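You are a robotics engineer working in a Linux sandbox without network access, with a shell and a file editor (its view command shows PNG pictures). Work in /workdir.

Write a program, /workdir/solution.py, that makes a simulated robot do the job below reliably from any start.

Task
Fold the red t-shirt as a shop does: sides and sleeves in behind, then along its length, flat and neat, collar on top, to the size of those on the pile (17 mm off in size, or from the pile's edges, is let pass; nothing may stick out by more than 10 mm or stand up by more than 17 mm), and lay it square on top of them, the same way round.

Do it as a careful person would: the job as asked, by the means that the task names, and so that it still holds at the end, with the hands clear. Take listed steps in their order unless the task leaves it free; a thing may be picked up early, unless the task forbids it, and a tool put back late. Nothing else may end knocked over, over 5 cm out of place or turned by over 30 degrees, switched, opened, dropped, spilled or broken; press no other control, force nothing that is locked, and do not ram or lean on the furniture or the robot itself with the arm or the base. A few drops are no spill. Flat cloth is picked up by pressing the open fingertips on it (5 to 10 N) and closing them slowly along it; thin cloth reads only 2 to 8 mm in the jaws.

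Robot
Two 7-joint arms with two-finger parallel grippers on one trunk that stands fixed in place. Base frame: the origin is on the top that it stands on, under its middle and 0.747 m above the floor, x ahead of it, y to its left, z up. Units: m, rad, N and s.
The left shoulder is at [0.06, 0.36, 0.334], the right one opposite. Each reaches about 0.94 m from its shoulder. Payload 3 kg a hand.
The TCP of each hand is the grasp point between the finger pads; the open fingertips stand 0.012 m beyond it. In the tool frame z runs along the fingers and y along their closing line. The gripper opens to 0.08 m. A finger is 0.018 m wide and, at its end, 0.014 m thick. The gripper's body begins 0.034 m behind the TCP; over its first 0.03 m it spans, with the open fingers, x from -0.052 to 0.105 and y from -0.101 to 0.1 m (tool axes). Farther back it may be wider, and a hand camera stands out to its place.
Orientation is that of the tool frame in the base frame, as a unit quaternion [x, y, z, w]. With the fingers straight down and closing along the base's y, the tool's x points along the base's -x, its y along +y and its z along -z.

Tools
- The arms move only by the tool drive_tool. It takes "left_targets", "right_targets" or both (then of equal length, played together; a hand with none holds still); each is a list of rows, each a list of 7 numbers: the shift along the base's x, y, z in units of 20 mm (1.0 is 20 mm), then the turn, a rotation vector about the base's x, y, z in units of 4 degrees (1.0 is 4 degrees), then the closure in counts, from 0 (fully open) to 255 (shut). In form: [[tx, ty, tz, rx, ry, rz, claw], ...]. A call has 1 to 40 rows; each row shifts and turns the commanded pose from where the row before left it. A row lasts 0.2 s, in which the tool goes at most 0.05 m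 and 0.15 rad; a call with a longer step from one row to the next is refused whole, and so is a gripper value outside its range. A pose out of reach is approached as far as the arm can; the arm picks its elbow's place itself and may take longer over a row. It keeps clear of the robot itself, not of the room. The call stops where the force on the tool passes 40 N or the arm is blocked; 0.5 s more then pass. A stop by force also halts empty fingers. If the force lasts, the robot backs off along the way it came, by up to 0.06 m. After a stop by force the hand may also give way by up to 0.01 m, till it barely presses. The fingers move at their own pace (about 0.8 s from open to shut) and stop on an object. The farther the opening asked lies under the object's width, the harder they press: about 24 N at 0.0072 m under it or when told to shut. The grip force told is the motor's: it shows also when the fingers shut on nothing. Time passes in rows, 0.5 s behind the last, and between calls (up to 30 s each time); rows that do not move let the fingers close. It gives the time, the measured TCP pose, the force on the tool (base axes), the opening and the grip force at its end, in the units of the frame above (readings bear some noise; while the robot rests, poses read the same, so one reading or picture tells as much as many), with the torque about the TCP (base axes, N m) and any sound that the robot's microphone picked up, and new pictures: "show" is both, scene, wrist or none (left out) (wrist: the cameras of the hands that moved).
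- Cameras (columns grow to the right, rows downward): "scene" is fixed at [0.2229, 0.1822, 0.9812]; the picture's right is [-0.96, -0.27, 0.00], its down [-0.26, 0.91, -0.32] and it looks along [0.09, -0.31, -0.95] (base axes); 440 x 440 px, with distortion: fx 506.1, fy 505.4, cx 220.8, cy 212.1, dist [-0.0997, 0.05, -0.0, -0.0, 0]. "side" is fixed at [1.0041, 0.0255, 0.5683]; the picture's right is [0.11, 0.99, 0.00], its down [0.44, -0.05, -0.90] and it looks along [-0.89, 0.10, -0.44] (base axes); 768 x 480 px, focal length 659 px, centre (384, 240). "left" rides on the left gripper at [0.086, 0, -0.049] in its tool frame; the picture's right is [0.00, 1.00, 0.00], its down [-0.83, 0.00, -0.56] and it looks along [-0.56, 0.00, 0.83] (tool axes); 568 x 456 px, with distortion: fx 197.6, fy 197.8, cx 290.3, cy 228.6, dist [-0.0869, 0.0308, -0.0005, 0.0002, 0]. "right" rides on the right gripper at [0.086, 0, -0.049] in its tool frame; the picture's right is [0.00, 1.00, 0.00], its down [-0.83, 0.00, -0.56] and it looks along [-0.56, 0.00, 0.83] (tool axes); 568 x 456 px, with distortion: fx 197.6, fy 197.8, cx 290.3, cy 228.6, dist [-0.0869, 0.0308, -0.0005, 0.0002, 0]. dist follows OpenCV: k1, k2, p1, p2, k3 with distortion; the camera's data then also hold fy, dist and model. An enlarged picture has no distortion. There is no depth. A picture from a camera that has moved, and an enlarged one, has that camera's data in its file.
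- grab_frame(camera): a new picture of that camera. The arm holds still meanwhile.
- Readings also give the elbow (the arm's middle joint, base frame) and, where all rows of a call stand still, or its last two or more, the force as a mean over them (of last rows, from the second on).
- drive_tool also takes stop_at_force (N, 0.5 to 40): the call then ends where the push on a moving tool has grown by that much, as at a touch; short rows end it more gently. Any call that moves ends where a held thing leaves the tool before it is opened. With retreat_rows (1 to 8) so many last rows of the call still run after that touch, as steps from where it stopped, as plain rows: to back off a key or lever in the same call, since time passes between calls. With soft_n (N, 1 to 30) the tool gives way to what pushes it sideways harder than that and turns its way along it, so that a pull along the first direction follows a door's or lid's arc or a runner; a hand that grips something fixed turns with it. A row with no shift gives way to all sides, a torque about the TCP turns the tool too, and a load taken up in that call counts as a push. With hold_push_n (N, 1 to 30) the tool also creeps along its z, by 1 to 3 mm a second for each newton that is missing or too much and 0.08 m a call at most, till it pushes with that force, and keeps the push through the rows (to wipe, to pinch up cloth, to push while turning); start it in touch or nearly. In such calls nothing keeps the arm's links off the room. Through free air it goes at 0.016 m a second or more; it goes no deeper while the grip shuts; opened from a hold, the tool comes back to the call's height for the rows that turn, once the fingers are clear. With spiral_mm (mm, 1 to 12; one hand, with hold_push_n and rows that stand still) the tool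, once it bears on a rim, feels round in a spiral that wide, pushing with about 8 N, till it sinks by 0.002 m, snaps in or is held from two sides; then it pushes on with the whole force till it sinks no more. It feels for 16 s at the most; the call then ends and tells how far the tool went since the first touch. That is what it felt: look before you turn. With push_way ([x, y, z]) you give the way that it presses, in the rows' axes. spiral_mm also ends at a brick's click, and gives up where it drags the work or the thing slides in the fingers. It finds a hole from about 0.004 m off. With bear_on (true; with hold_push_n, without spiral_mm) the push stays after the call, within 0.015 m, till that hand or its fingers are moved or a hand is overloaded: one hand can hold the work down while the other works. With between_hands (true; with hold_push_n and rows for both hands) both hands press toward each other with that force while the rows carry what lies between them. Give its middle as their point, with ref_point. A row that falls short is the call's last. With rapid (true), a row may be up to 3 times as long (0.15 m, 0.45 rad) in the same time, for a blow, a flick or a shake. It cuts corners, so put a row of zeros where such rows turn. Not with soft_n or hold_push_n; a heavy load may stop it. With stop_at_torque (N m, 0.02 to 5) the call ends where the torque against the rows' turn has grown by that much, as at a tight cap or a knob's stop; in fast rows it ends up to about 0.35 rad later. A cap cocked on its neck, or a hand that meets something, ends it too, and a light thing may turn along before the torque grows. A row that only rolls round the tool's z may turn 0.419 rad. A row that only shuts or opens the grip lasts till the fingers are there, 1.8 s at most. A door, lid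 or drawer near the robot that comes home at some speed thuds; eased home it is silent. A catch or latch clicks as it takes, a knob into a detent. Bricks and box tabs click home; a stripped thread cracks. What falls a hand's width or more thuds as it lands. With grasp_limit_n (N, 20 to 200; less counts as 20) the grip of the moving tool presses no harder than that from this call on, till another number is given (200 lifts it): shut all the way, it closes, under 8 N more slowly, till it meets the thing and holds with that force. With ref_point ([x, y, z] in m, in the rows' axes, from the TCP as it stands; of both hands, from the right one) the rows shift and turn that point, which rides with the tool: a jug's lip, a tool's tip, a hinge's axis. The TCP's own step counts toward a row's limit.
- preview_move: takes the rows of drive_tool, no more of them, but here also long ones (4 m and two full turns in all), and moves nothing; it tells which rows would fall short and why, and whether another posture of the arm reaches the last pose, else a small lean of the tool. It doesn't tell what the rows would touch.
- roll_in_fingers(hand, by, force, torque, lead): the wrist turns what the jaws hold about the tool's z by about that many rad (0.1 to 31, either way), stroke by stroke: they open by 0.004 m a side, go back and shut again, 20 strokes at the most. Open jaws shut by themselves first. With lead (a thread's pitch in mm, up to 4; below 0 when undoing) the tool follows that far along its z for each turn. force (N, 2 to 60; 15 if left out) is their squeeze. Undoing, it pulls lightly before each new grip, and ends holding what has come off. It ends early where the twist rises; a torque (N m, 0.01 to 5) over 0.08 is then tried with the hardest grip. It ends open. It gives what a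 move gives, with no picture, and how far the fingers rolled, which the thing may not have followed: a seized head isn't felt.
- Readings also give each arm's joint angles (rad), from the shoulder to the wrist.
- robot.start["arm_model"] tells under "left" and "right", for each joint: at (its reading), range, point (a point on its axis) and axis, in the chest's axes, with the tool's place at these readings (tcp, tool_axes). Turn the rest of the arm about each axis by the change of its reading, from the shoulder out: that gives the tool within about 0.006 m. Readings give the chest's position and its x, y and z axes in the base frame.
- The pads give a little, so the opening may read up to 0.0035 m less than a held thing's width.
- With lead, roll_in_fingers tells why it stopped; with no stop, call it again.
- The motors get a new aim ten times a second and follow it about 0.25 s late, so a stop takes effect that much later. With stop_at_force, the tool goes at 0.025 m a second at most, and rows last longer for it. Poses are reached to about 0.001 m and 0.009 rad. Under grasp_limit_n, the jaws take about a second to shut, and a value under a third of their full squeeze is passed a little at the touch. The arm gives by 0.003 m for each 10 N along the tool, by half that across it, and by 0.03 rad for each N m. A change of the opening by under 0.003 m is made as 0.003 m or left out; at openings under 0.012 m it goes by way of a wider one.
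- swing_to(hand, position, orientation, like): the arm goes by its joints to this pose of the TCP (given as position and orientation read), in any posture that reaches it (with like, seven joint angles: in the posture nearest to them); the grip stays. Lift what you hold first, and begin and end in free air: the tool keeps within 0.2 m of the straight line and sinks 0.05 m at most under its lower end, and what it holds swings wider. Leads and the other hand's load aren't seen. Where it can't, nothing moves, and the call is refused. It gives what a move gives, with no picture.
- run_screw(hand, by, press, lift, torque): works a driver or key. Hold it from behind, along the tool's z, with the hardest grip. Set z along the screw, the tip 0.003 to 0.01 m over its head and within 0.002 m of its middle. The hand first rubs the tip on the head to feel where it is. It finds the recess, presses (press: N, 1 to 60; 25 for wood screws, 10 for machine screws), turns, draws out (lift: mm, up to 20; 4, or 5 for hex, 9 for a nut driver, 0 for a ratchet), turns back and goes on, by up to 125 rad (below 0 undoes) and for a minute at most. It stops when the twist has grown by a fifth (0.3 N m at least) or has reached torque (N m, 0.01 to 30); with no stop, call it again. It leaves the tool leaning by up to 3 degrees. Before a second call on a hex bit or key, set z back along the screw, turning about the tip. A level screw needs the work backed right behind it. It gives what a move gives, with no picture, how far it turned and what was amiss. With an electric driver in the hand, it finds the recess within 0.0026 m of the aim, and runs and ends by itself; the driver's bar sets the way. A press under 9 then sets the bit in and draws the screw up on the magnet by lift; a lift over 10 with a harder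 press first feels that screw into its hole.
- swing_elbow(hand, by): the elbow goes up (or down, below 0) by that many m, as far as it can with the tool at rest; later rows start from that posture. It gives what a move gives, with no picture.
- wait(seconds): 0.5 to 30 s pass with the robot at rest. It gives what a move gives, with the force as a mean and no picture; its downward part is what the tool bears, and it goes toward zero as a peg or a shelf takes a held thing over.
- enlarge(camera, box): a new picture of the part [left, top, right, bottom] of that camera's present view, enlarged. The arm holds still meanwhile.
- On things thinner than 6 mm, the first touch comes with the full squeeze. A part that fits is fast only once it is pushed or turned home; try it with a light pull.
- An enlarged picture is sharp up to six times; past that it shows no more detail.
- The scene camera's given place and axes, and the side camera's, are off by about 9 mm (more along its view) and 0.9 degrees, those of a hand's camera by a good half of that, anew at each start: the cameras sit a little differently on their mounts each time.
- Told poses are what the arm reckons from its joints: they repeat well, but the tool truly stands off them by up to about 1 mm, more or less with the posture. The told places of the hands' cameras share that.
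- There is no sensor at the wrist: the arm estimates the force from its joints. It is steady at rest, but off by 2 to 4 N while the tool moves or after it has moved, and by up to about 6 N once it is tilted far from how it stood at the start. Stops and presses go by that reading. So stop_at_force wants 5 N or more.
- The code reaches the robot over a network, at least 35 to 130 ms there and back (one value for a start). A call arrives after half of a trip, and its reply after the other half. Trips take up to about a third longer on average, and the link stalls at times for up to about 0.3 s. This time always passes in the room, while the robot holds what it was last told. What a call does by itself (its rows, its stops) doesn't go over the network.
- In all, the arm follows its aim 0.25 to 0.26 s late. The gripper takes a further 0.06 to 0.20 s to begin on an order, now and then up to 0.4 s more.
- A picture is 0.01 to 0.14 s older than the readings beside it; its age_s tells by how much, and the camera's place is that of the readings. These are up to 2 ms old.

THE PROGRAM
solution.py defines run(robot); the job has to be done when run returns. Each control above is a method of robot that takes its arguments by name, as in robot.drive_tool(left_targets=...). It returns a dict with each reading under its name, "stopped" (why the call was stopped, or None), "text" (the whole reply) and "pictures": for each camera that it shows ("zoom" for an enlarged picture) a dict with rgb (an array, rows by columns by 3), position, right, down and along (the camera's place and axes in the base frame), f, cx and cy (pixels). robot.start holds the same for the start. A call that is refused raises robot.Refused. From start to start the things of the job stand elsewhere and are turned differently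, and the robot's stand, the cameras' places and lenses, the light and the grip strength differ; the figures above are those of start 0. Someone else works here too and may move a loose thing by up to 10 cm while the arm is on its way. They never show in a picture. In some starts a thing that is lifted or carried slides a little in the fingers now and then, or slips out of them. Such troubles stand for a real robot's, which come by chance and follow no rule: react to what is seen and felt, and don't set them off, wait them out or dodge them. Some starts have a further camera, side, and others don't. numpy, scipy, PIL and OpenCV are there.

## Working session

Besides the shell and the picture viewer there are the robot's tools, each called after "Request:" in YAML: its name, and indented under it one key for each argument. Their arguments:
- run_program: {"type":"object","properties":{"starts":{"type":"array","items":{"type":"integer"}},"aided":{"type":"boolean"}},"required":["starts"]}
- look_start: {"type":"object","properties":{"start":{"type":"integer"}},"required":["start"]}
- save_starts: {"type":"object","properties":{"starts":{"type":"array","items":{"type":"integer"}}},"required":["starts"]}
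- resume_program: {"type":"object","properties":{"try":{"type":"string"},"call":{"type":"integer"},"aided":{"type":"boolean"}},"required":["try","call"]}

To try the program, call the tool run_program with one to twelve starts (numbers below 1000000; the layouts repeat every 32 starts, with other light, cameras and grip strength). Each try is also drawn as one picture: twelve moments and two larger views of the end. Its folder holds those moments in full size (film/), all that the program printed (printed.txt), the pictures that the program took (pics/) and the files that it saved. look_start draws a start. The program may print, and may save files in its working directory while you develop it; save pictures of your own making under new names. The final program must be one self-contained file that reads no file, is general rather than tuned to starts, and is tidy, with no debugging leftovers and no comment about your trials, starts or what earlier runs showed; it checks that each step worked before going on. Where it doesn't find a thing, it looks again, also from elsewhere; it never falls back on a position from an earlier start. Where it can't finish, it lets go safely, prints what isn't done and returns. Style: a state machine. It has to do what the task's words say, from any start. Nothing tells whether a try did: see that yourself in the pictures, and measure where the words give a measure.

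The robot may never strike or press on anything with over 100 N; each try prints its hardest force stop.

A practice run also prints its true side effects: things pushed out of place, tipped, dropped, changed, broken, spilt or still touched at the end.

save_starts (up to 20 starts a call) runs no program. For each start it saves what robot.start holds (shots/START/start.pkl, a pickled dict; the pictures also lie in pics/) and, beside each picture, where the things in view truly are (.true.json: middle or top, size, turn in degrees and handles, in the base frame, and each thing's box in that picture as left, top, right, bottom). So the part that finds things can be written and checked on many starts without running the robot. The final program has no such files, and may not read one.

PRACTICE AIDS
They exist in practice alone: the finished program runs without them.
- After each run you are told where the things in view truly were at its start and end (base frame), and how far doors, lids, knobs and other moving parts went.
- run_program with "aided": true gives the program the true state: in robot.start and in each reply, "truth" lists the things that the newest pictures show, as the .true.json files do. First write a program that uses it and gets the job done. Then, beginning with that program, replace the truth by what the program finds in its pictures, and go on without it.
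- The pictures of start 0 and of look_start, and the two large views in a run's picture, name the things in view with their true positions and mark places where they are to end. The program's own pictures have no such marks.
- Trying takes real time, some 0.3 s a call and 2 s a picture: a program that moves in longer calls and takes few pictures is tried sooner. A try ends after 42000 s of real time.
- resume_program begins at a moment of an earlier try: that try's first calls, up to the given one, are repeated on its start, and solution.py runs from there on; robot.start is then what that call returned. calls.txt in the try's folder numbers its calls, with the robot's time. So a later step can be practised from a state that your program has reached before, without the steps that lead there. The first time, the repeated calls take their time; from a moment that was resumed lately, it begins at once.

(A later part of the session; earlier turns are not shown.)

```bash
cd /workdir/dev; sed -n 330,520p m40_hands.py
```

```text
        opening = min(0.7 * norm(rim[-1] - rim[0]), 0.075)
        level, along, options = self.table.height, unit(last - first), []
        holds = frame.place(Grid((0.025, 0.04 - half), (0.22 + 0.11 * abs(way[1]), half - 0.03), 0.02).xy.reshape(-1, 2))
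        gaps = np.linalg.norm(first - holds, axis=1) + 1e-6
        prices = (0.3 * excess(0.24 - gaps) + 0.1 * excess(0.93 - (first - holds) @ along / gaps)
                  + excess(0.04 - self.table.inset(holds)))
        for hand in self.nearest_first(last):
            holder = OTHER[hand]
            crossed = 0.02 * excess(0.1 - SIDE[holder] * (holds - first)[:, 1])
            for hold in scattered(holds, prices + crossed + self.awkward(holder, holds, 0), 2):
                options += self.pinching(
                    {holder: self.easy_grip(holder, hold, 0.05), hand: Grip(first, heading(along) + 90, 12, opening, 5 * along)},
                    {holder: [Way(at(hold, level))] * 2,
                     hand: [Way(at(place, level + SKIM), speed=0.1) for place in (first, last)]})
        return options

    def laying(self, frame, level, pile, hands=HANDS):
        """The ways to lift a folded shirt by its fold and lay it on a pile, collar end first.

        The pinches reach in as far as the sleeves, so that the side folds don't swing open as it hangs.
        """
        goal, hang = pile.frame, pile.top + HANGING
        turn = wrap(goal.angle - frame.angle)
        halfway = Frame((frame.place([0.08, 0]) + goal.place([0.225, 0])) / 2, frame.angle + turn / 2)
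        halfway.origin[0] = max(halfway.origin[0], 0.3)
        steps = [(frame, 0.04, level + 0.1, 0, 15), (frame, 0.08, hang + 0.03, 0, 25),
                 (halfway, 0, hang + 0.04, turn / 2, 30), (goal, 0.225, hang + 0.03, turn / 2, 35),
                 (goal, 0.215, hang, 0, 35), (goal, 0.12, hang - 0.095, 0, 30), (goal, BITE - 0.024, pile.top + 0.014, 0, 12)]
        grips, ways = {}, {}
        for hand in hands:
            side = SIDE[hand] * np.sign(goal.axes[1, 1]) * (len(hands) - 1)
            grips[hand] = Grip(frame.place([BITE / 2 - 0.004, 0.05 * side]), frame.angle, 3 + 7 * abs(side),
                               BITE + 0.008, 15 * side * frame.axes[1])
            ways[hand] = [Way(at(site.place([along, 0.05 * side]), height), give=(3 * abs(side), 12, roll), spin=spin,
                              lean=20 * side * site.axes[1], speed=0.15, rows=3) for site, along, height, spin, roll in steps]
        return self.pinching(grips, ways, level)

    def dragging(self, legs):
        """The ways to draw the pile through these shifts, by a hand on its top."""
        places, top = self.pile.middle + np.array(legs), self.pile.top
        return [ways for hand in self.nearest_first(places[0]) for ways in self.pinching(
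            {hand: Grip(self.pile.middle, heading(places[0] - self.body.arms[hand].foot) + 90, 60, 0.075)},
            {hand: [Way(at(place, top), speed=0.08) for place in places]}, top)]

    def patting(self, place, opening, play):
        """The ways to press on the top of the pile at this place, with the fingers across it to within so many degrees."""
        grip, top = Grip(place, self.pile.frame.angle + 90, play, opening), self.pile.top
        return [ways for hand in self.nearest_first(place) for ways in self.pinching({hand: grip}, {hand: [Way(at(place, top))]}, top)]

    def nearest_first(self, place):
        return sorted(HANDS, key=lambda hand: norm(place - self.body.arms[hand].foot))

    def cost(self, options, enough=14.0, pile=None):
        """The cost of the easiest of these moves with the pile standing so; infinite where there is no way."""
        self.body.pile = pile or self.pile
        try:
            return self.body.plan(options, enough).cost
        except NoWay:
            return math.inf
        finally:
            self.body.pile = self.pile

    def holds(self, hand):
        return self.body.now[hand].claw == SHUT and self.body.opening(hand) > 0.0008

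    def misses(self, place):
        """How often a pinch near this place has taken no cloth since the last one that held."""
        return min(3, sum(norm(place - missed) < 0.07 for missed in self.missed))

    def yielded(self, hand):
        """How far the fingertips stand above the place that they are told."""
        return self.body.tip(hand)[2] - self.body.now[hand].pose[2]

    def press(self, ways, thickness):
        """Goes gently down toward these waypoints till the fingertips bear on cloth of at most this thickness.

        The push is felt by how far the arm gives. Gives the places to tell the hands for a light push. These
        always lie above the table top, on which the closing fingers would judder.
        """
        body = self.body
        floors = {h: touching(w) for h, w in ways.items()}
        self.check(body.move({h: [Way(floors[h] + (thickness + left) * UP, claw=w.claw, speed=speed)
                                  for left, speed in ((0.024, 0.15), (0.009, 0.04), (0.004, 0.013))] for h, w in ways.items()}))
        unloaded, free = {h: np.clip(self.yielded(h), -0.004, 0.001) for h in ways}, body.last
        lowest = {h: self.table.height + tip_rise(w.pitch) + 0.0005 - unloaded[h] for h, w in ways.items()}

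        def bears(hand):
            force = body.last[hand + "_ft_force"][2] - free[hand + "_ft_force"][2]
            return (self.yielded(hand) - unloaded[hand] > (0.0008 if force > 2 else 0.0016)
                    or body.now[hand].pose[2] < lowest[hand] + 0.0002)

        for _ in range(round((thickness + 0.02) / 0.0025)):
            steps = {h: [Way(at(floors[h], max(body.now[h].pose[2] - 0.0025, lowest[h])))] for h in ways if not bears(h)}
            if not steps:
                return {h: at(floors[h], max(body.tip(h)[2] - unloaded[h] - LIGHT_PUSH, lowest[h])) for h in ways}
            if body.fell_short():
                break
            self.check(body.move(steps))
        raise Trouble("the fingertips found nothing to bear on")

    def touch(self, plan, outline, thickness):
        """Sets the fingertips on the cloth as planned, unless it has been moved. Gives the places for a light push."""
        self.begin(plan)
        if outline and not all(self.unmoved(outline, hand, w[2].tip) for hand, w in plan.ways.items()):
            raise Trouble("the t-shirt is no longer where it was seen")
        return self.press({h: w[2] for h, w in plan.ways.items()}, thickness)

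    def pinch(self, plan, outline, thickness):
        """Takes the grips of a plan. Gives the rest of the plan."""
        body, tips = self.body, self.touch(plan, outline, thickness)
        for _ in range(4):
            openings = np.arange(max(map(body.opening, tips)), 0.012, -0.006)
            # Cloth that buckles between the closing fingers may stop the move.
            stopped = body.move({h: [Way(tip, claw=claw_for(opening)) for opening in openings]
                                 + [Way(claw=SHUT), Way(tip + 0.011 * UP)] for h, tip in tips.items()})
            if not stopped:
                break
        self.check(stopped)
        empty = [tip[:2] for hand, tip in tips.items() if not self.holds(hand)]
        self.missed = self.missed + empty if empty else []
        if empty:
            raise Trouble("a pinch took no cloth")
        return part(plan.ways, 3)

    def push(self, plan, outline, thickness, deeper=0.0):
        """Sets the open fingertips on cloth and takes them along a plan from that height."""
        tips = self.touch(plan, outline, thickness)
        ways = {h: [Way(w.tip + tip - plan.ways[h][2].tip - deeper * UP, w.yaw, w.pitch, w.roll, EXACT, speed=w.speed)
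                    for w in plan.ways[h][2:]] for h, tip in tips.items()}
        self.check(self.body.move(part(ways, 0, -3), jolts=3))
        self.leave(ways)

    def drag(self, shift, thickness, cloth=None):
        """Draws the pile along by this shift, round the outline of cloth on the table."""
        bend = self.routes(shift[None], cloth)[1][0]
        self.stand_aside(self.nearest_first(self.pile.middle + bend)[1])
        self.push(self.body.plan(self.dragging((bend, shift + LAG * unit(shift - bend)))), None, thickness, LIGHT_PUSH)
        self.set_pile(self.pile.moved(shift))

    def carry(self, ways):
        """Carries the pinched cloth along the rest of a plan and lets go of it."""
        self.check(self.body.move(part(ways, 0, -3)))
        if not all(self.holds(hand) for hand in ways):
            raise Trouble("the cloth slipped out of the fingers")
        self.leave(ways)

    def leave(self, ways):
        """Makes the last steps of a plan, which open the hands and lift them, as far as there is room."""
        self.check(self.try_moves(part(ways, -3, last) for last in (None, -1, -2)))

    def try_moves(self, moves):
        """Makes the first of these moves that there is room for."""
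        for ways in moves:
            try:
                return self.body.move(ways)
            except NoWay:
                continue
        return None

    def let_go(self):
        """Puts down on the table whatever is held, opens the hands and lifts them clear."""
        body, level = self.body, self.table.height
        holding = [h for h in HANDS if self.holds(h)]
        if holding and max(body.tip(h)[2] for h in holding) > level + 0.05:
            middle = np.mean([body.tip(h) for h in holding], axis=0)
            shift = at(self.open_place(holding[0]) - middle[:2], 0)
            self.try_moves({h: [Way(body.tip(h) + share * shift, give=FREE),
                                Way(at(body.tip(h) + share * shift, level + height), give=FREE)] for h in holding}
                           for height in (0.05, 0.1) for share in (1.0, 0.7, 0.4))
        body.move({h: [Way(claw=claw_for(0.04))] for h in HANDS})
        self.lift()

    def lift(self):
        """Raises the hands that are low, and takes them apart."""
        body = self.body
        for hand in sorted(HANDS, key=lambda h: -body.tip(h)[2]):
            tip = body.tip(hand)
            outward, apart = unit(tip[:2] - body.arms[hand].foot), unit((tip - body.tip(OTHER[hand]))[:2])
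            shifts = 0.04 * apart, 0.06 * outward, 0.1 * direction(0), -0.08 * outward
            self.try_moves({hand: [Way(tip + at(shift, 0.1) / 4), Way(at(tip[:2] + shift, body.table + height), give=give)]}
                           for height in (0.2, 0.1) if body.table + height > tip[2] + 0.02
                           for give in (FREE, None) for shift in shifts)

    def withdraw(self):
        """Takes each hand toward a place in front of its own shoulder, in the posture that the arm has."""
        for hand in HANDS:
            tip, home = self.body.tip(hand), np.array([0.36, 0.42 * SIDE[hand], 0.38])
            self.try_moves({hand: [Way(tip + share * (home - tip), give=FREE)]} for share in (1.0, 0.6, 0.3))
```

```bash
cd /workdir/dev; cat m10_motion.py
```

```text
# ----------------------------------------------------------------------------------------------
# Arms: kinematics, clearance and motion
#
# A pose is six numbers: the place of the fingertips, then yaw, pitch and roll in degrees. With all
# angles zero the fingers point down and close along y, and the camera is on the side of the robot.
# Pitch tips the wrist away from the camera, roll tips it along the closing line.
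# ----------------------------------------------------------------------------------------------

FINGER_END = 0.012
FINGERS_DOWN = np.diag([-1.0, 1.0, -1.0])
# Balls round the wrist, gripper, camera and fingers, in the tool frame: x, y, z, radius.
HAND_BALLS = np.array([
    [0, 0, -0.235, 0.055], [0, 0, -0.185, 0.055], [0, 0, -0.13, 0.062],
    [0, 0.07, -0.068, 0.038], [0, -0.07, -0.068, 0.038], [0, 0.025, -0.068, 0.038],
    [0, -0.025, -0.068, 0.038], [-0.032, 0, -0.066, 0.026], [0.05, 0, -0.08, 0.025],
    [0.086, 0, -0.058, 0.025], [0, 0.03, -0.015, 0.024], [0, -0.03, -0.015, 0.024]])
# The lowest corners of the gripper's body and camera, in the tool frame.
HAND_CORNERS = np.array([[x, side * y, -0.034] for side in (1, -1)
                         for x, y in ((-0.052, 0.02), (-0.025, 0.1), (0.025, 0.1), (0.105, 0.025))])
LINK_RADII = np.array([0.085, 0.075, 0.07, 0.07, 0.07, 0.068, 0.068, 0.068, 0.065] + [0.052] * 6)
BALL_RADII = np.concatenate([LINK_RADII, HAND_BALLS[:, 3]])
BALL_LINKS = [0, 0, 0, 0, 1, 1, 2, 2, 3] + [4] * 6 + [6] * len(HAND_BALLS)
COLUMN, MOVING, HAND = slice(0, 4), slice(4, None), slice(len(LINK_RADII), None)
# The camera mast on the robot's stand, as balls: x, y, z, radius.
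MAST_BALLS = np.array([[0, 0, 0.03, 0.06], [0.03, 0, 0.09, 0.04]]
                      + [[-0.02 - 0.1 * z, 0, z, 0.04] for z in np.arange(0.12, 0.95, 0.07)])


def rotation(poses):
    """Orientation matrices of poses."""
    angles = np.asarray(poses)[..., 3:] * [1, 1, -1]
    matrices = Rotation.from_euler("ZYX", angles.reshape(-1, 3), degrees=True).as_matrix() @ FINGERS_DOWN
    return matrices.reshape(angles.shape[:-1] + (3, 3))


def ball_gap(a, radii_a, b, radii_b):
    """Least gap between two sets of balls; leading axes are kept."""
    square = (a * a).sum(-1)[..., :, None] + (b * b).sum(-1)[..., None, :] - 2 * a @ np.swapaxes(b, -1, -2)
    return (np.sqrt(np.maximum(square, 0)) - radii_a[:, None] - radii_b).min(axis=(-1, -2))


class Arm:
    """Kinematics of one arm, from the model that the robot tells. Works on many postures at once."""

    def __init__(self, model, chest):
        self.zero = np.array(model["at"])
        self.limits = np.array(model["range"])
        self.limits[3, 0] = 0.75  # a stretched elbow counts as the joint's end
        points, axes = np.array(model["point"]) + chest, np.array([unit(a) for a in model["axis"]])
        self.foot, self.sense = points[0, :2], np.sign(axes[0, 2])
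        self.joints = np.stack([np.c_[points, np.ones(7)], np.c_[axes, np.zeros(7)]], -1)
        self.twists = np.zeros((7, 4, 4))
        self.twists[:, :3, :3] = np.cross(np.eye(3), axes[:, None])
        self.twists[:, :3, 3] = np.cross(points, axes)
        self.squares = self.twists @ self.twists
        self.tool = np.eye(4)
        self.tool[:3, :3] = Rotation.from_matrix(np.array(model["tool_axes"]).T).as_matrix()
        self.tool[:3, 3] = np.array(model["tcp"]) + chest
        shoulder, elbow, wrist = points[1], points[3], points[4]
        fore = axes[4] * np.sign(axes[4] @ (wrist - elbow))
        balls = [at(shoulder, 0.08), at(shoulder, 0.2), shoulder + 0.055 * axes[1], shoulder - 0.055 * axes[1],
                 (shoulder + points[2]) / 2, 0.8 * points[2] + 0.2 * shoulder,
                 elbow + 0.045 * axes[3], elbow - 0.045 * axes[3], wrist - 0.27 * fore]
        balls += [wrist - back * fore + side * wide * axes[5]
                  for back, wide in ((0.17, 0.05), (0.085, 0.065), (0.0, 0.065)) for side in (1, -1)]
        balls += list(self.tool[:3, 3] + HAND_BALLS[:, :3] @ self.tool[:3, :3].T)
        self.ball_points = np.c_[balls, np.ones(len(balls))][..., None]

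    def frames(self, q):
        turned = (q - self.zero)[..., None, None]
        frames = np.eye(4) + np.sin(turned) * self.twists + (1 - np.cos(turned)) * self.squares
        for i in range(1, 7):
            frames[..., i, :, :] = frames[..., i - 1, :, :] @ frames[..., i, :, :]
        return frames

    def balls(self, q):
        return (self.frames(q)[..., BALL_LINKS, :3, :] @ self.ball_points)[..., 0]

    def slack(self, q):
        """How far each joint is from its nearer end, and the arm from having shoulder and wrist straight at once."""
        bent = 0.6 * np.hypot(q[..., 1:2], q[..., 5:6]) + 0.04
        return np.concatenate([np.minimum(q - self.limits[:, 0], self.limits[:, 1] - q), bent], -1)

    def follow(self, q, paths, rounds):
        """Joint angles along paths of poses, reached by the least joint motion as the robot does it."""
        rots = rotation(paths)
        places = paths[..., :3] - FINGER_END * rots[..., 2]
        q = np.tile(q, (len(paths), 1))
        joints, misses = np.empty(paths.shape[:2] + (7,)), np.empty(paths.shape[:2])
        for step in range(paths.shape[1]):
            for _ in range(rounds):
                frames = self.frames(q)
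                tool = frames[:, 6] @ self.tool
                spin = rots[:, step] @ np.swapaxes(tool[:, :3, :3], 1, 2)
                error = np.concatenate([places[:, step] - tool[:, :3, 3],
                                        (spin[:, [2, 0, 1], [1, 2, 0]] - spin[:, [1, 2, 0], [2, 0, 1]]) / 2], 1)
                lines = frames[:, :, :3] @ self.joints
                lever, axes = tool[:, None, :3, 3] - lines[..., 0], lines[..., 1]
                jacobian = np.concatenate([axes[..., [1, 2, 0]] * lever[..., [2, 0, 1]]
                                           - axes[..., [2, 0, 1]] * lever[..., [1, 2, 0]], axes], 2)
                pull = np.linalg.solve(np.swapaxes(jacobian, 1, 2) @ jacobian + 1e-4 * np.eye(6), error[..., None])
                q = q + np.clip((jacobian @ pull)[..., 0], -0.6, 0.6)
            joints[:, step], misses[:, step] = q, np.linalg.norm(error, axis=1)
        return joints, misses

    def posture(self, pose, swivel=0.0):
        """Easy joint angles for a pose, with the elbow swung aside by about so many rad."""
        bearing = heading(pose[:2] - self.foot)
        roll = self.limits[6].mean() + math.radians(
            wrap(self.sense * (bearing - pose[3]) - math.degrees(self.limits[6].mean())))
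        seed = np.array([self.sense * math.radians(bearing) - 0.9 * swivel, 0.3, swivel, 2.2, 0.0, 1.0, roll])
        return self.follow(seed, pose[None, None], 12)[0][0, 0]


class Way:
    """A waypoint of one hand.

    Without a place the hand stays where it is. Without a yaw it keeps the one it has, plus spin.
    give tells by how many degrees yaw, pitch and roll may depart from these wishes at little cost;
    with give=None the whole orientation stays as it was, but for spin. lean tips the wrist along
    the base's x and y by so many degrees, whatever the yaw.
    """

    def __init__(self, tip=None, yaw=None, pitch=0.0, roll=0.0, give=None, spin=0.0, lean=(0.0, 0.0),
                 claw=None, rows=1, speed=0.24):
        self.tip, self.yaw, self.pitch, self.roll, self.give = tip, yaw, pitch, roll, give
        self.spin, self.lean, self.claw, self.rows, self.speed = spin, lean, claw, rows, speed


EXACT, FREE = (0, 0, 0), (60, 40, 30)
# What has to be left to each limit: to be at ease, the step that makes a unit of strain, in a plan, and at the least.
MARGINS = {"reach": (0.18, 0.06, 0.04, 0.02), "aim": (-0.02, 0.01, -0.006, -0.008), "room": (0.035, 0.012, 0.008, -0.004),
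           "gap": (0.035, 0.01, 0.014, 0.0), "floor": (0.014, 0.005, 0.002, 0.0)}
# First guesses of the search for orientations: shares of the give in yaw, pitch and roll of both hands.
SCATTER = np.random.default_rng(0).normal(0.0, 0.5, (48, 6))


def rest_place(hand):
    return np.array([0.42, 0.2 * SIDE[hand], 0.36])


class Stance:
    """What a hand is told, and the joint angles that go with it."""

    def __init__(self, pose, claw, q):
        self.pose, self.claw, self.q = pose, claw, q


class Plan:
    """The chosen one of several moves: its number, cost and waypoints, and the stances at the first of them."""

    def __init__(self, index, cost, ways, first):
        self.index, self.cost, self.ways, self.first = index, cost, ways, first


class Body:
    """Moves the hands along waypoints, choosing their orientations so that the arms reach and keep clear."""

    def __init__(self, robot):
        self.robot = robot
        chest = np.array(robot.start["chest position"])
        self.arms = {h: Arm(robot.start["arm_model"][h], chest) for h in HANDS}
        self.walls = [(np.array([-1.0, 0.0]), 0.2)]
        self.table = -0.005
        self.pile = None
        self.last = robot.start
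        self.now = {h: Stance(np.zeros(6), 0 if self.opening(h) > 0.02 else SHUT, None) for h in HANDS}
        self.take_reading(robot.start, HANDS)

    def opening(self, hand):
        return self.last[hand + "_opening"]

    def measured(self, hand):
        """The pose that the hand has, as against the one it is told."""
        matrix = Rotation.from_quat(self.last[hand + "_orientation"]).as_matrix()
        yaw, pitch, roll = Rotation.from_matrix(matrix @ FINGERS_DOWN).as_euler("ZYX", degrees=True)
        return np.r_[self.last[hand + "_position"] + FINGER_END * matrix[:, 2], yaw, pitch, -roll]

    def tip(self, hand):
        return self.measured(hand)[:3]

    def fell_short(self):
        return "out of reach" in self.last["text"]

    def take_reading(self, reply, reset=()):
        self.last = reply
        for hand, old in self.now.items():
            pose = old.pose
            if hand in reset:
                pose = self.measured(hand)
                pose[3] = old.pose[3] + wrap(pose[3] - old.pose[3])
            self.now[hand] = Stance(pose, old.claw, np.array(reply[hand + "_joint angles"]))

    def room(self, balls):
        """The gaps from an arm's balls to the walls, to the mast and from its hand to its own column."""
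        moving, radii = balls[..., MOVING, :], BALL_RADII[MOVING]
        gaps = [(far - moving[..., :2] @ normal - radii).min(-1) for normal, far in self.walls]
        gaps.append(ball_gap(moving, radii, MAST_BALLS[:, :3], MAST_BALLS[:, 3]))
        gaps.append(ball_gap(balls[..., HAND, :], BALL_RADII[HAND], balls[..., COLUMN, :], BALL_RADII[COLUMN]))
        return np.stack(gaps, -1)

    def margins(self, paths, start, rounds):
        """Follows paths on the model. Gives the joint angles and, for each step, what is left to each limit."""
        joints, balls, left = {}, {}, {}
        for hand, arm in self.arms.items():
            if hand not in paths:
                balls[hand] = arm.balls(start[hand].q)
                continue
            q, misses = arm.follow(start[hand].q, paths[hand], rounds)
            joints[hand], balls[hand] = q, arm.balls(q)
            corners = paths[hand][..., None, :3] + (HAND_CORNERS - FINGER_END * UP) @ np.swapaxes(
                rotation(paths[hand]), -1, -2)
            floor = corners[..., 2] - np.minimum(self.table, paths[hand][..., 2:3])
            if self.pile is not None:
                floor = np.minimum(floor, self.pile.distance(corners))
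            left.update({(hand, "reach"): arm.slack(q), (hand, "aim"): -misses[..., None],
                         (hand, "room"): self.room(balls[hand]), (hand, "floor"): floor})
        left["other", "gap"] = ball_gap(balls["left"], BALL_RADII, balls["right"], BALL_RADII)[..., None]
        return joints, left

    def keys(self, hand, pose, ways):
        """The wished poses from this one on, and for each open choice how it changes them."""
        poses, choices = [pose], []
        for i, way in enumerate(ways, 1):
            pose = pose.copy()
            pose[:3] = pose[:3] if way.tip is None else way.tip
            pose[3] = (pose[3] if way.yaw is None else way.yaw) + way.spin
            if way.give is not None:
                outward = pose[:2] - self.arms[hand].foot
                lean = np.interp(norm(outward), [0.15, 0.22, 0.32, 0.45, 0.7, 0.8, 0.9], [40, 28, 14, 0, 0, -15, -45])
                easy = lean * direction(heading(outward) - pose[3]) * (np.array(way.give[1:]) >= 20)
                pose[4:] = easy + [way.pitch, way.roll] + norm(way.lean) * direction(heading(way.lean) - pose[3])
                for column, give in enumerate(way.give, 3):
                    if give:
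                        effect = np.zeros((len(ways) + 1, 6))
                        for j in range(i, len(ways) + 1):
                            later = ways[j - 1]
                            if j > i and (later.yaw is not None if column == 3 else later.give is not None):
                                break
                            effect[j, column] = give
                        choices.append((column - 3, effect))
            poses.append(pose)
        return np.array(poses), choices

    @staticmethod
    def blend(counts):
        """The matrix that spreads key poses evenly over so many steps each."""
        marks = np.concatenate([i + np.arange(1, n + 1) / n for i, n in enumerate(counts)])
        return np.maximum(0, 1 - np.abs(marks[:, None] - np.arange(len(counts) + 1)))

    @staticmethod
    def evened(ways):
        length = max(len(w) for w in ways.values())
        return {h: list(w) + [Way()] * (length - len(w)) for h, w in ways.items()}

    def arrange(self, ways, start=None, rounds=7):
        """Settles the open orientations. Gives the cost and waypoints with nothing left open."""
        start, ways = start or self.now, self.evened(ways)
        keys, effects = {}, []
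        for hand in ways:
            keys[hand], choices = self.keys(hand, start[hand].pose, ways[hand])
            effects += [(hand, *choice) for choice in choices]
        count = len(effects)
        basis = {h: np.array([e * (owner == h) for owner, _, e in effects]).reshape(count, *keys[h].shape) for h in ways}
        steps = np.max([np.maximum(np.linalg.norm(np.diff(k[:, :3], axis=0), axis=1) / 0.07,
                                   np.abs(np.diff(k[:, 3:], axis=0)).max(axis=1) / 25) for k in keys.values()], axis=0)
        opened = np.any([[bool(w.give and any(w.give)) for w in ways[h]] for h in ways], axis=0)
        blend = self.blend(np.maximum(np.ceil(steps), 1 + opened).astype(int))

        def strains(x):
            paths = {h: blend @ (keys[h] + np.tensordot(x, basis[h], 1)) for h in ways}
            joints, left = self.margins(paths, start, 2)
            parts = [np.maximum(0, MARGINS[kind][0] - value) / MARGINS[kind][1] for (_, kind), value in left.items()]
            for hand, q in joints.items():
                parts += [np.diff(q, axis=1) / 1.2, q[:, -1:, 2] / 1.5]
            return np.concatenate([x] + [p.reshape(len(x), -1) for p in parts], axis=1)

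        x = np.zeros(count)
        cost = float((strains(x[None]) ** 2).sum())
        if cost > 12 and count:
            groups = [3 * HANDS.index(hand) + column for hand, column, _ in effects]
            trials = np.vstack([x, SCATTER[:, groups]])
            costs = (strains(trials) ** 2).sum(axis=1)
            x, cost = trials[costs.argmin()], float(costs.min())
        for _ in range(rounds if count and cost > 1 else 0):
            probe = strains(x + np.vstack([np.zeros(count), 0.02 * np.eye(count)]))
            slope = (probe[1:] - probe[0]) / 0.02
            trials = np.array([x - np.linalg.solve(slope @ slope.T + damping * np.eye(count), slope @ probe[0])
                               for damping in (0.0, 1.0, 4.0, 16.0, 64.0, 256.0, 2000.0, 20000.0)])
            costs = (strains(trials) ** 2).sum(axis=1)
            gain = cost - costs.min()
            if gain > 0:
                x, cost = trials[costs.argmin()], float(costs.min())
            if gain < 0.05 + 0.01 * cost:
                break
        settled = {}
        for hand in ways:
            poses = (keys[hand] + np.tensordot(x, basis[hand], 1))[1:]
            settled[hand] = [Way(p[:3], *p[3:], EXACT, claw=w.claw, rows=w.rows, speed=w.speed)
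                             for p, w in zip(poses, ways[hand])]
        return cost, settled

    def rows(self, ways, start=None, strict=False):
        """One stance for each row of the move, checked on the model. Raises NoWay.

        Unless strict, a limit that is passed already at the start may stay so.
        """
        start, ways = start or self.now, self.evened(ways)
        keys = {h: self.keys(h, start[h].pose, w)[0] for h, w in ways.items()}
        counts = np.max([[max(way.rows, norm(step[:3]) / (0.2 * way.speed), norm(step[3:]) / 8.0) - 1e-6
                          for way, step in zip(ways[h], np.diff(keys[h], axis=0))] for h in ways], axis=0)
        counts = np.ceil(counts).astype(int)
        paths = {h: np.vstack([k[:1], self.blend(counts) @ k])[None] for h, k in keys.items()}
        joints, left = self.margins(paths, start, 3 if strict else 7)
        for (hand, kind), value in left.items():
            _, step, planned, least = MARGINS[kind]
            short = (value[0] < (planned if strict else np.minimum(least, value[0, 0] - step / 5))).any(axis=1)
            if short.any():
                place = paths.get(hand, next(iter(paths.values())))[0, short.argmax(), :3]
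                raise NoWay(f"not enough {kind} for the {hand} arm near {np.round(place, 2)}")
        stances = {}
        for hand in ways:
            claw, claws = start[hand].claw, []
            for way, n in zip(ways[hand], counts):
                claw = claw if way.claw is None else way.claw
                claws += [claw] * n
            stances[hand] = [Stance(*s) for s in zip(paths[hand][0, 1:], claws, joints[hand][0, 1:])]
        return stances

    def foresee(self, ways, start=None):
        """The stances of both hands after these waypoints. Raises NoWay."""
        start = start or self.now
        stances = self.rows(ways, start)
        return {h: stances[h][-1] if h in stances else start[h] for h in HANDS}

    def plan(self, options, enough=14.0):
        """Chooses among moves that begin with the hands empty: a later one only where it is much easier. Raises NoWay."""
        best, why = None, NoWay("there is no move to choose from")
        for swivel in (0.0, 0.5, -0.5):
            for index, ways in enumerate(options):
                start = dict(self.now)
                for hand, (first, *_) in ways.items():
                    pose = self.keys(hand, start[hand].pose, [first])[0][1]
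                    start[hand] = Stance(pose, start[hand].claw, self.arms[hand].posture(pose, swivel))
                cost, settled = self.arrange(ways, start)
                if best is None or cost < 0.8 * best.cost:
                    try:
                        start = self.foresee({h: w[:1] for h, w in settled.items()}, start)
                        self.rows(settled, start, strict=True)
                    except NoWay as refusal:
                        why = refusal
                        continue
                    best = Plan(index, cost, settled, {h: start[h] for h in ways})
                    if cost < enough:
                        return best
            if best is not None and best.cost < 4 * enough:
                break
        if best is None:
            raise why
        return best

    def swing_room(self, stances, order):
        """The least clearance while the arms swing by their joints to these stances, one after the other."""
        now, gaps = dict(self.now), []
        for hand in order:
            balls = self.arms[hand].balls(np.linspace(now[hand].q, stances[hand].q, 14)[1:])
            others = self.arms[OTHER[hand]].balls(now[OTHER[hand]].q)
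            gaps += [self.room(balls).min(), ball_gap(balls, BALL_RADII, others, BALL_RADII).min(),
                     (balls[:, HAND, 2] - BALL_RADII[HAND]).min() - self.table - 0.05]
            if self.pile is not None:
                gaps.append((self.pile.distance(balls[:, HAND]) - BALL_RADII[HAND]).min())
            now[hand] = stances[hand]
        return min(gaps)

    def swing_routes(self, first):
        """Stances from which the hands can go straight to these, each with the order to swing there in."""
        middle = np.mean([stance.pose[:3] for stance in first.values()], axis=0)
        for apart, back, up in ((0, 0, 0), (0.05, 0, 0.12), (0.12, 0, 0.2), (0.1, 0.5, 0.1), (0, 1, 0), (0.1, 1, 0.1)):
            ways = {h: [Way((1 - back) * s.pose[:3] + back * rest_place(h) + apart * unit(s.pose[:3] - middle) + up * UP)]
                    for h, s in first.items()}
            try:
                stances = self.foresee(ways, {**self.now, **first})
            except NoWay:
                continue
            order = max(itertools.permutations(first), key=lambda hands: self.swing_room(stances, hands))
            if self.swing_room(stances, order) > 0.003:
                yield stances, order

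    def begin(self, plan):
        """Takes the hands to a plan's first waypoints: straight where that leaves the arms at ease, else by swings."""
        for hand, stance in plan.first.items():
            self.now[hand].pose[3] += 360 * round((stance.pose[3] - self.now[hand].pose[3]) / 360)
        first = {h: w[:1] for h, w in plan.ways.items()}
        with contextlib.suppress(NoWay):
            self.rows(plan.ways, self.foresee(first), strict=True)
            if self.arrange(plan.ways)[0] < 1.3 * plan.cost + 8:
                return self.move(first)
        for route in self.swing_routes(plan.first):
            with contextlib.suppress(NoWay):
                stopped = self.swing(*route)
                arrived = all(norm(self.now[h].pose[:3] - w[0].tip) < 0.005 for h, w in first.items())
                return stopped if stopped or arrived else self.move(first)
        self.rows(plan.ways)
        return self.move(first)

    def swing(self, stances, order):
        for hand in order:
            pose, matrix = stances[hand].pose, rotation(stances[hand].pose)
            try:
                reply = self.robot.swing_to(hand=hand, position=(pose[:3] - FINGER_END * matrix[:, 2]).tolist(),
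                                            orientation=Rotation.from_matrix(matrix).as_quat().tolist(),
                                            like=stances[hand].q.tolist())
            except self.robot.Refused as refusal:
                raise NoWay(f"the {hand} arm can't swing there") from refusal
            self.now[hand].pose = pose.copy()
            self.take_reading(reply, (hand,))
            if reply["stopped"]:
                return reply["stopped"]
        return None

    def move(self, ways, jolts=0, **options):
        """Drives the hands along the waypoints. Gives the reason where the move was stopped, else None.

        The move goes on after a row that fell a little short, and after so many stops by force.
        """
        if any(w.give and any(w.give) for hand in ways for w in ways[hand]):
            ways = self.arrange(ways)[1]
        stances = self.rows(ways)
        while any(stances.values()):
            reply = self.drive({hand: rows[:40] for hand, rows in stances.items()}, options)
            jolt = re.search(r"row (\d+).*passed its limit", reply["stopped"] or "")
            short = re.search(r"out of reach.*row (\d+)", reply["text"])
            self.take_reading(reply, ways if reply["stopped"] or short else ())
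            done, jolts = int(jolt[1]) - 1 if jolt else int(short[1]) if short else 40, jolts - bool(jolt)
            offs = np.abs([self.tip(hand) - rows[:max(done, 1)][-1].pose[:3] for hand, rows in stances.items()])
            if reply["stopped"] and not (jolt and jolts >= 0 and (offs < [0.035, 0.035, 0.006]).all()):
                return reply["stopped"]
            if short and offs.max() > 0.035:
                return "a hand fell short"
            stances = {hand: rows[done:] for hand, rows in stances.items()}
        return None

    def drive(self, stances, options):
        call = dict(options)
        for hand, rows in stances.items():
            poses = np.array([s.pose for s in [self.now[hand]] + rows])
            rots = rotation(poses)
            shifts = np.diff(poses[:, :3] - FINGER_END * rots[..., 2], axis=0)
            spins = Rotation.from_matrix(rots[1:] @ np.swapaxes(rots[:-1], 1, 2)).as_rotvec()
            if np.linalg.norm(shifts, axis=1).max() > 0.0499 or np.linalg.norm(spins, axis=1).max() > 0.149:
                call["rapid"] = True
            call[hand + "_targets"] = [[*map(float, shift / 0.02), *map(float, np.degrees(spin) / 4), int(s.claw)]
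                                       for shift, spin, s in zip(shifts, spins, rows)]
            self.now[hand] = rows[-1]
        return self.robot.drive_tool(**call)
```

```bash
cd /workdir/dev; cat t1.py; python3 t1.py 076_start261 124 136 | cut -c1-420; cat rp.py; cat d1.py
```

```text
from ld import *
run=sys.argv[1]; L=log(run); a,b=map(int,sys.argv[2:4]); sn=snaps(run); tb=sn[max(sn)]['bench']['table']; print('table',tb.height)
for e in L[a-1:b]:
    if e['call']!='drive_tool': continue
    s=f"{e['n']} t{e['t']:.1f}"
    for h in S.HANDS:
        if e['kw'].get(h+'_targets'):
            P=pose(e,h); s+=f" | {h[0]} n{len(e['kw'][h+'_targets'])} {np.round(P[:2],3)} z{P[2]-tb.height:.4f} {np.round(P[3:]).astype(int)} F{e[h+'_ft_force']} o{e[h+'_opening']}"
    print(s)
table -0.003817146141574288
124 t152.8 | l n7 [0.42 0.2 ] z0.4381 [ 0 15  0] F[-0.6, 0.0, -0.8] o0.0365 | r n7 [ 0.42  -0.201] z0.4386 [ 0 15  0] F[0.1, -0.5, -1.1] o0.0365
129 t163.2 | l n5 [0.359 0.419] z0.3837 [ 0 16  3] F[-0.5, 0.0, -1.4] o0.0365
130 t165.5 | r n5 [ 0.361 -0.42 ] z0.3843 [ 0 16 -3] F[-0.1, 0.2, -0.6] o0.0365
131 t167.6 | l n1 [0.361 0.419] z0.3834 [ 0 16  3] F[0.9, -0.7, 0.4] o0.0394 | r n1 [ 0.36  -0.421] z0.3842 [ 0 16 -3] F[-0.9, 0.9, -0.7] o0.0394
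132 t169.3 | l n5 [0.421 0.199] z0.4379 [ 0 15  0] F[0.7, 0.1, -0.8] o0.0394 | r n5 [ 0.42 -0.2 ] z0.4382 [ 0 15  0] F[0.7, -0.5, -0.8] o0.0394
"""rebuilds a job at a look of a run, on the kinematic stand-in"""
from ov import *
import fake
from world import explain
def rebuild(run,n,at=None):
    L=log(run); sn=snaps(run); r=fake.Fake(S,int(run.split('start')[1])%32); j=S.Job(r)
    d=sn[max(k for k in sn if k<=n)]; j.__dict__.update(d['job']); j.bench.__dict__.update(d['bench']); b=j.body; b.walls=d['walls']; b.table=j.bench.table.height; b.pile=j.bench.pile
    e=[x for x in L[:at or n] if 'left_orientation' in x][-1]; b.take_reading(e,S.HANDS)
    lk=[x for x in looks(run) if x[0]<=n][-1]; j.outline=draw(*lk[1:])[1]; j.bench.look=lambda *a:j.outline
    return j
from rp import *
j=rebuild('076_start261',128); b=j.body
def handle(plan,t):
    explain(b,plan)
    for h in S.HANDS: print(h,plan.first[h].q.round(2),b.now[h].q.round(2))
    print(list(b.swing_routes(plan.first)))
    print([b.swing_room(plan.first,o) for o in (S.HANDS,S.HANDS[::-1])])
    for h in S.HANDS:
        balls=b.arms[h].balls(np.linspace(b.now[h].q,plan.first[h].q,14)); print(h,b.room(balls).min(0).round(3))
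j.handle=handle; j.spread()
print([(e['n'],e['call'],e['kw'].get('hand'),e['left_joint angles']) for e in log('076_start261')[127:131]])
j=rebuild('076_start271',312,325); b=j.body; print(b.walls)
for e in log('076_start271')[322:327]:
    q=np.array(e['left_joint angles']); B=b.arms['left'].balls(q); print(e['n'],q,e['left_elbow'],b.room(B).round(3))
```

```bash
cd /workdir/dev; sed -n 124,140p ../runs/076_start261/calls.txt | cut -c1-260; grep -n "refus" -i ../runs/076_start261/printed.txt | head; cat x_dev.py x_run.py c12.py; cat m00_head.py
```

```text
124 152.8 s drive_tool
125 152.8 s grab_frame
126 152.9 s grab_frame
127 152.9 s enlarge
128 153.0 s enlarge
129 163.2 s drive_tool
130 165.5 s drive_tool
131 167.6 s drive_tool
132 169.3 s drive_tool
133 169.4 s grab_frame
134 169.4 s grab_frame
135 169.5 s enlarge
136 169.6 s enlarge
137 180.1 s drive_tool
138 182.4 s drive_tool
139 184.0 s drive_tool
140 185.7 s drive_tool

# ---- development helpers (not part of the final program) ----
import time, pickle
class Spy:
    """logs every call"""
    def __init__(s, robot):
        s._r=robot; s.start=robot.start; s.Refused=robot.Refused; s.n=0; s.moved=0; s.t0=time.time(); s.T=None; s.log=[]
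        s._see(robot.start)
    def _see(s,r):
        for t in r.get('truth') or []:
            if t['name']=='red t-shirt': s.T=t
    def __getattr__(s,name):
        f=getattr(s._r,name)
        def g(**kw):
            r=f(**kw); s.n+=1; s._see(r)
            if name in('drive_tool','swing_to'): s.moved=s.n
            e={k:v for k,v in r.items() if k not in('pictures',)}; e['call']=name; e['n']=s.n; e['kw']=kw; e['wall']=time.time()-s.t0
            s.log.append(e); pickle.dump(s.log,open('log.pkl','wb'))
            for c,p in (r.get('pictures') or {}).items():
                d={k:v for k,v in p.items() if k!='rgb'}; d['jpg']=cv2.imencode('.jpg',p['rgb'][:,:,::-1],[cv2.IMWRITE_JPEG_QUALITY,97,cv2.IMWRITE_JPEG_SAMPLING_FACTOR,cv2.IMWRITE_JPEG_SAMPLING_FACTOR_444])[1]; d['kw']={k:v for k,v in kw.items() if 'targets' not in k}
                pickle.dump(d,open(f'p{s.n:03d}_{c}.pkl','wb'))
            if r.get('stopped') and 'as much as was asked' not in r['stopped']: note('STOP',s.n,r['stopped'])
            for x in r['text'].split('\n'):
                if 'leant' in x or 'out of reach' in x or 'sound' in x: note('TEXT',s.n,x)
            return r
        return g
_notes=[]
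def note(*a):
    _notes.append(' '.join(str(np.round(x,3).tolist()) if isinstance(x,(np.ndarray,float)) else str(x) for x in a)); open('notes.txt','w').write('\n'.join(_notes)+'\n')
def rep(b,tag):
    r=b.robot; l=b.last; T=r.T
    note(f'#{r.n}',tag,'t',l['t'],'w',round(time.time()-r.t0),*[f"| {h[0]} {np.round(l[h+'_position'],3).tolist()} F{l[h+'_ft_force']} o{l[h+'_opening']}" for h in HANDS])
    if T: note('     ',T['own_corners'],T['neck'],T['lies_open'],T['top_z'])
    return T


# ---- development harness ----
import base64, zlib, traceback
def _enc(o):
    if isinstance(o,(Table,Pile,Frame)): return ('@',type(o).__name__,_enc(o.__dict__))
    if isinstance(o,dict): return {k:_enc(v) for k,v in o.items()}
    return o
def _dec(o):
    if isinstance(o,tuple) and len(o)==3 and isinstance(o[0],str) and o[0]=='@':
        x=object.__new__(globals()[o[1]]); x.__dict__.update(_dec(o[2])); return x
    if isinstance(o,dict): return {k:_dec(v) for k,v in o.items()}
    return o
class Halt(Exception): pass
def peek(job,h,eye,target,pitch=-35):
    job.bench.go({h:Way(np.array(eye,float),heading(np.array(target[:2])-eye[:2]),pitch,give=EXACT)})
def shoot(job,h,c,r):
    P=job.body.now[h].pose; R=rotation(P); d=dict(job.bench.robot.start['pictures'].get(h) or dict(rgb=np.zeros((456,568,3)),f=197.6,cx=290,cy=228))
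    d.update(position=P[:3]+R@[0.086,0,-0.061],right=R@[0,1,0],down=R@[-.83,0,-.56],along=R@[-.56,0,.83])
    job.bench.enlarged(h,Picture(d),np.array(c)+r*np.vstack([np.eye(3),-np.eye(3)]))
def run(robot):
    r=Spy(robot); job=Job(r); b=job.body; snaps={}; counts={}; r.job=job
    for key,blob in SNAPS.items():
        if len(SNAPS)==1 or abs(key-robot.start['t'])<1e-6:
            d=pickle.loads(zlib.decompress(base64.b64decode(blob))); snaps[0]=d; pickle.dump(snaps,open('snaps.pkl','wb')); d=_dec(d)
            job.__dict__.update(d['job']); job.bench.__dict__.update(d['bench']); b.walls=d['walls']; b.table=job.bench.table.height; b.pile=job.bench.pile
            for h in HANDS: b.now[h].claw=d['claw'][h]
            job.resume=getattr(job,CONF.get('state') or {**dict.fromkeys('smooth lay_by_hem spread draw_out gather turn_round'.split(),'inspect'),**dict.fromkeys('fold_side fold_length'.split(),'check_folds'),**dict.fromkeys('carry fetch_pile'.split(),'check_packet')}.get(d['state'],d['state']))
    def wrapstate(name):
        f=getattr(Job,name)
        def g(self):
            counts[name]=counts.get(name,0)+1
            if self.bench.pile is not None:
                snaps.setdefault(r.moved,_enc(dict(state=name,job={k:v for k,v in self.__dict__.items() if k not in('bench','body','outline','resume')},claw={h:b.now[h].claw for h in HANDS},
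                    bench={k:v for k,v in self.bench.__dict__.items() if k not in('robot','body')},walls=b.walls,t=b.last['t'])))
                pickle.dump(snaps,open('snaps.pkl','wb'))
            T=r.T; note(f'#{r.n} (m{r.moved}) {name} t',b.last['t'],'w',round(time.time()-r.t0),*(['open',T['lies_open'],'top',T['top_z']] if T else []))
            if counts[name]>CONF.get('most',{}).get(name,999) or (b.last['t']-robot.start['t']>CONF.get('seconds',1e9) or time.time()-r.t0>CONF.get('wall',1e9)) and name not in CONF.get('free',()): raise Halt
            return f(self)
        g.__name__=name; setattr(Job,name,g)
    for name in STATES:
        if hasattr(Job,name): wrapstate(name)
    job.resume=getattr(job,job.resume.__name__)
    begin0=Body.begin
    def begin(self,P):
        if len(next(iter(P.ways.values())))>4: note('   plan',P.index,'cost',round(P.cost,1),*[f'{h[0]} {np.round(w[2].tip[:2],3).tolist()}{[round(a) for a in (w[2].yaw,w[2].pitch)]}->{np.round(w[-3].tip,3).tolist()}{[round(a) for a in (w[-3].yaw,w[-3].pitch,w[-3].roll)]}' for h,w in P.ways.items()])
        return begin0(self,P)
    Body.begin=begin
    move0=Body.move
    def move(self,ways,**k):
        if any(w.claw==SHUT for v in ways.values() for w in v): note('   press',*[f"{h[0]} z{self.tip(h)[2]-self.table-tip_rise(self.now[h].pose[4]):.4f} y{job.bench.yielded(h):.4f} F{self.last[h+'_ft_force']}" for h in ways])
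        n=len(next(iter(ways.values())))
        if CONF.get('watch') and getattr(job,'watching',None) and len(ways)==1 and job.watching not in ways and job.bench.holds(*ways) and all(w.give==EXACT for v in ways.values() for w in v):
            for i in range(n):
                s=move0(self,part(ways,i,i+1),**k); c=self.tip(*ways); shoot(job,job.watching,at(c,max(c[2]-0.1,0.08)),0.2)
                if s: return s
            return s
        if CONF.get('film') and n>4 and all(w.give==EXACT for v in ways.values() for w in v):
            for i in range(0,n,CONF['film']):
                s=move0(self,part(ways,i,i+CONF['film']),**k); r.grab_frame(camera='side')
                if s: return s
            return s
        s=move0(self,ways,**k)
        if any(w.claw==SHUT for v in ways.values() for w in v): note('   shut',*[self.opening(h) for h in ways])
        if 'stop_at_force' in k: note('   touch',*[f"{h[0]} {np.round(self.tip(h),4).tolist()} F{self.last[h+'_ft_force']}" for h in ways])
        return s
    Body.move=move
    globals()['print']=lambda *a:(note('PRINT',*a),__import__('builtins').print(*a))
    try: CONF.get('go',Job.run)(job)
    except Halt: note('HALT')
    except Exception: note('CRASH',traceback.format_exc()); raise
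    note('END t',b.last['t'],'w',round(time.time()-r.t0))
STATES='survey gauge align_cameras make_room size_up locate_pile measure_pile inspect gather draw_out turn_round spread lay_by_hem smooth fold_side check_folds slide fold_length check_packet fetch_pile return_pile carry check_pile pat relay nudge search recover give_up finish'.split()
def views(job):
    b=job.body; p=job.bench.pile; h=job.bench.nearest_first(p.middle)[0]; r=job.bench.robot
    note('pile',p.middle,p.frame.angle,p.size,p.top); note(r.T); n=0
    for a in (0,-45*SIDE[h],90*SIDE[h],-80*SIDE[h]):
        try: peek(job,h,at(p.middle+0.27*direction(a),p.top+0.12),p.middle,-38); shoot(job,h,at(p.middle,p.top),0.15); n+=1
        except Trouble as e: pass
        if n>1: break
def go(job):
    try: job.run()
    except Halt: note('HALT')
    if job.outline is not None and job.bench.pile.beside(job.outline.middle)<0.02 or 'back in' in job.undone: job.bench.look_at_pile(is_red); views(job)

def truths(job,tag):
    r=job.bench.robot
    for name in ('blue','yellow','green'):
        t=[t for e in r.log for t in e.get('truth') or [] if name in t['name']][-1]; note(tag,name,t['centre'],t['yaw'],t['tilt'],t['size'],t['foot_top_z'])
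    note(tag,r.T)
def go2(job):
    go(job); note('VIEWS',job.bench.robot.n)
    if 'back in' in job.undone:
        truths(job,'BEFORE'); CONF['wall']=1e9
        try:
            s=job.inspect(); note('next',s.__name__); s(); job.bench.look_at_pile(is_blue); job.bench.look()
        except Trouble as e: note('PRINT redo',e); job.bench.let_go()
        truths(job,'AFTER')
FREE_STATES='locate_pile check_packet fetch_pile carry check_pile pat return_pile finish'.split()
import contextlib
import copy
import itertools
import math
import re

import cv2
import numpy as np
from scipy import ndimage, optimize
from scipy.spatial.transform import Rotation

HANDS = ("left", "right")
OTHER = {"left": "right", "right": "left"}
SIDE = {"left": 1.0, "right": -1.0}
UP = np.array([0.0, 0.0, 1.0])
SHUT = 255


class Trouble(Exception):
    """A step did not work out; the message says what is amiss."""


class NoWay(Trouble):
    """A planned move is out of reach or not clear."""


class Lost(Trouble):
    """The t-shirt is not where the hands look for it."""


class Untidy(Trouble):
    """The folds came out so badly that the t-shirt has to be spread out again."""


def unit(v):
    v = np.asarray(v, float)
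    return v / max(np.linalg.norm(v), 1e-9)


def norm(v):
    return float(np.linalg.norm(v))


def perp(v):
    return np.array([-v[1], v[0]])


def heading(v):
    return math.degrees(math.atan2(v[1], v[0]))


def direction(degrees):
    return np.array([math.cos(math.radians(degrees)), math.sin(math.radians(degrees))])


def wrap(degrees):
    return (degrees + 180.0) % 360.0 - 180.0


def at(xy, z):
    return np.array([xy[0], xy[1], z], float)


def claw_for(opening):
    return max(0, round(SHUT * (1.0 - opening / 0.08)))
```

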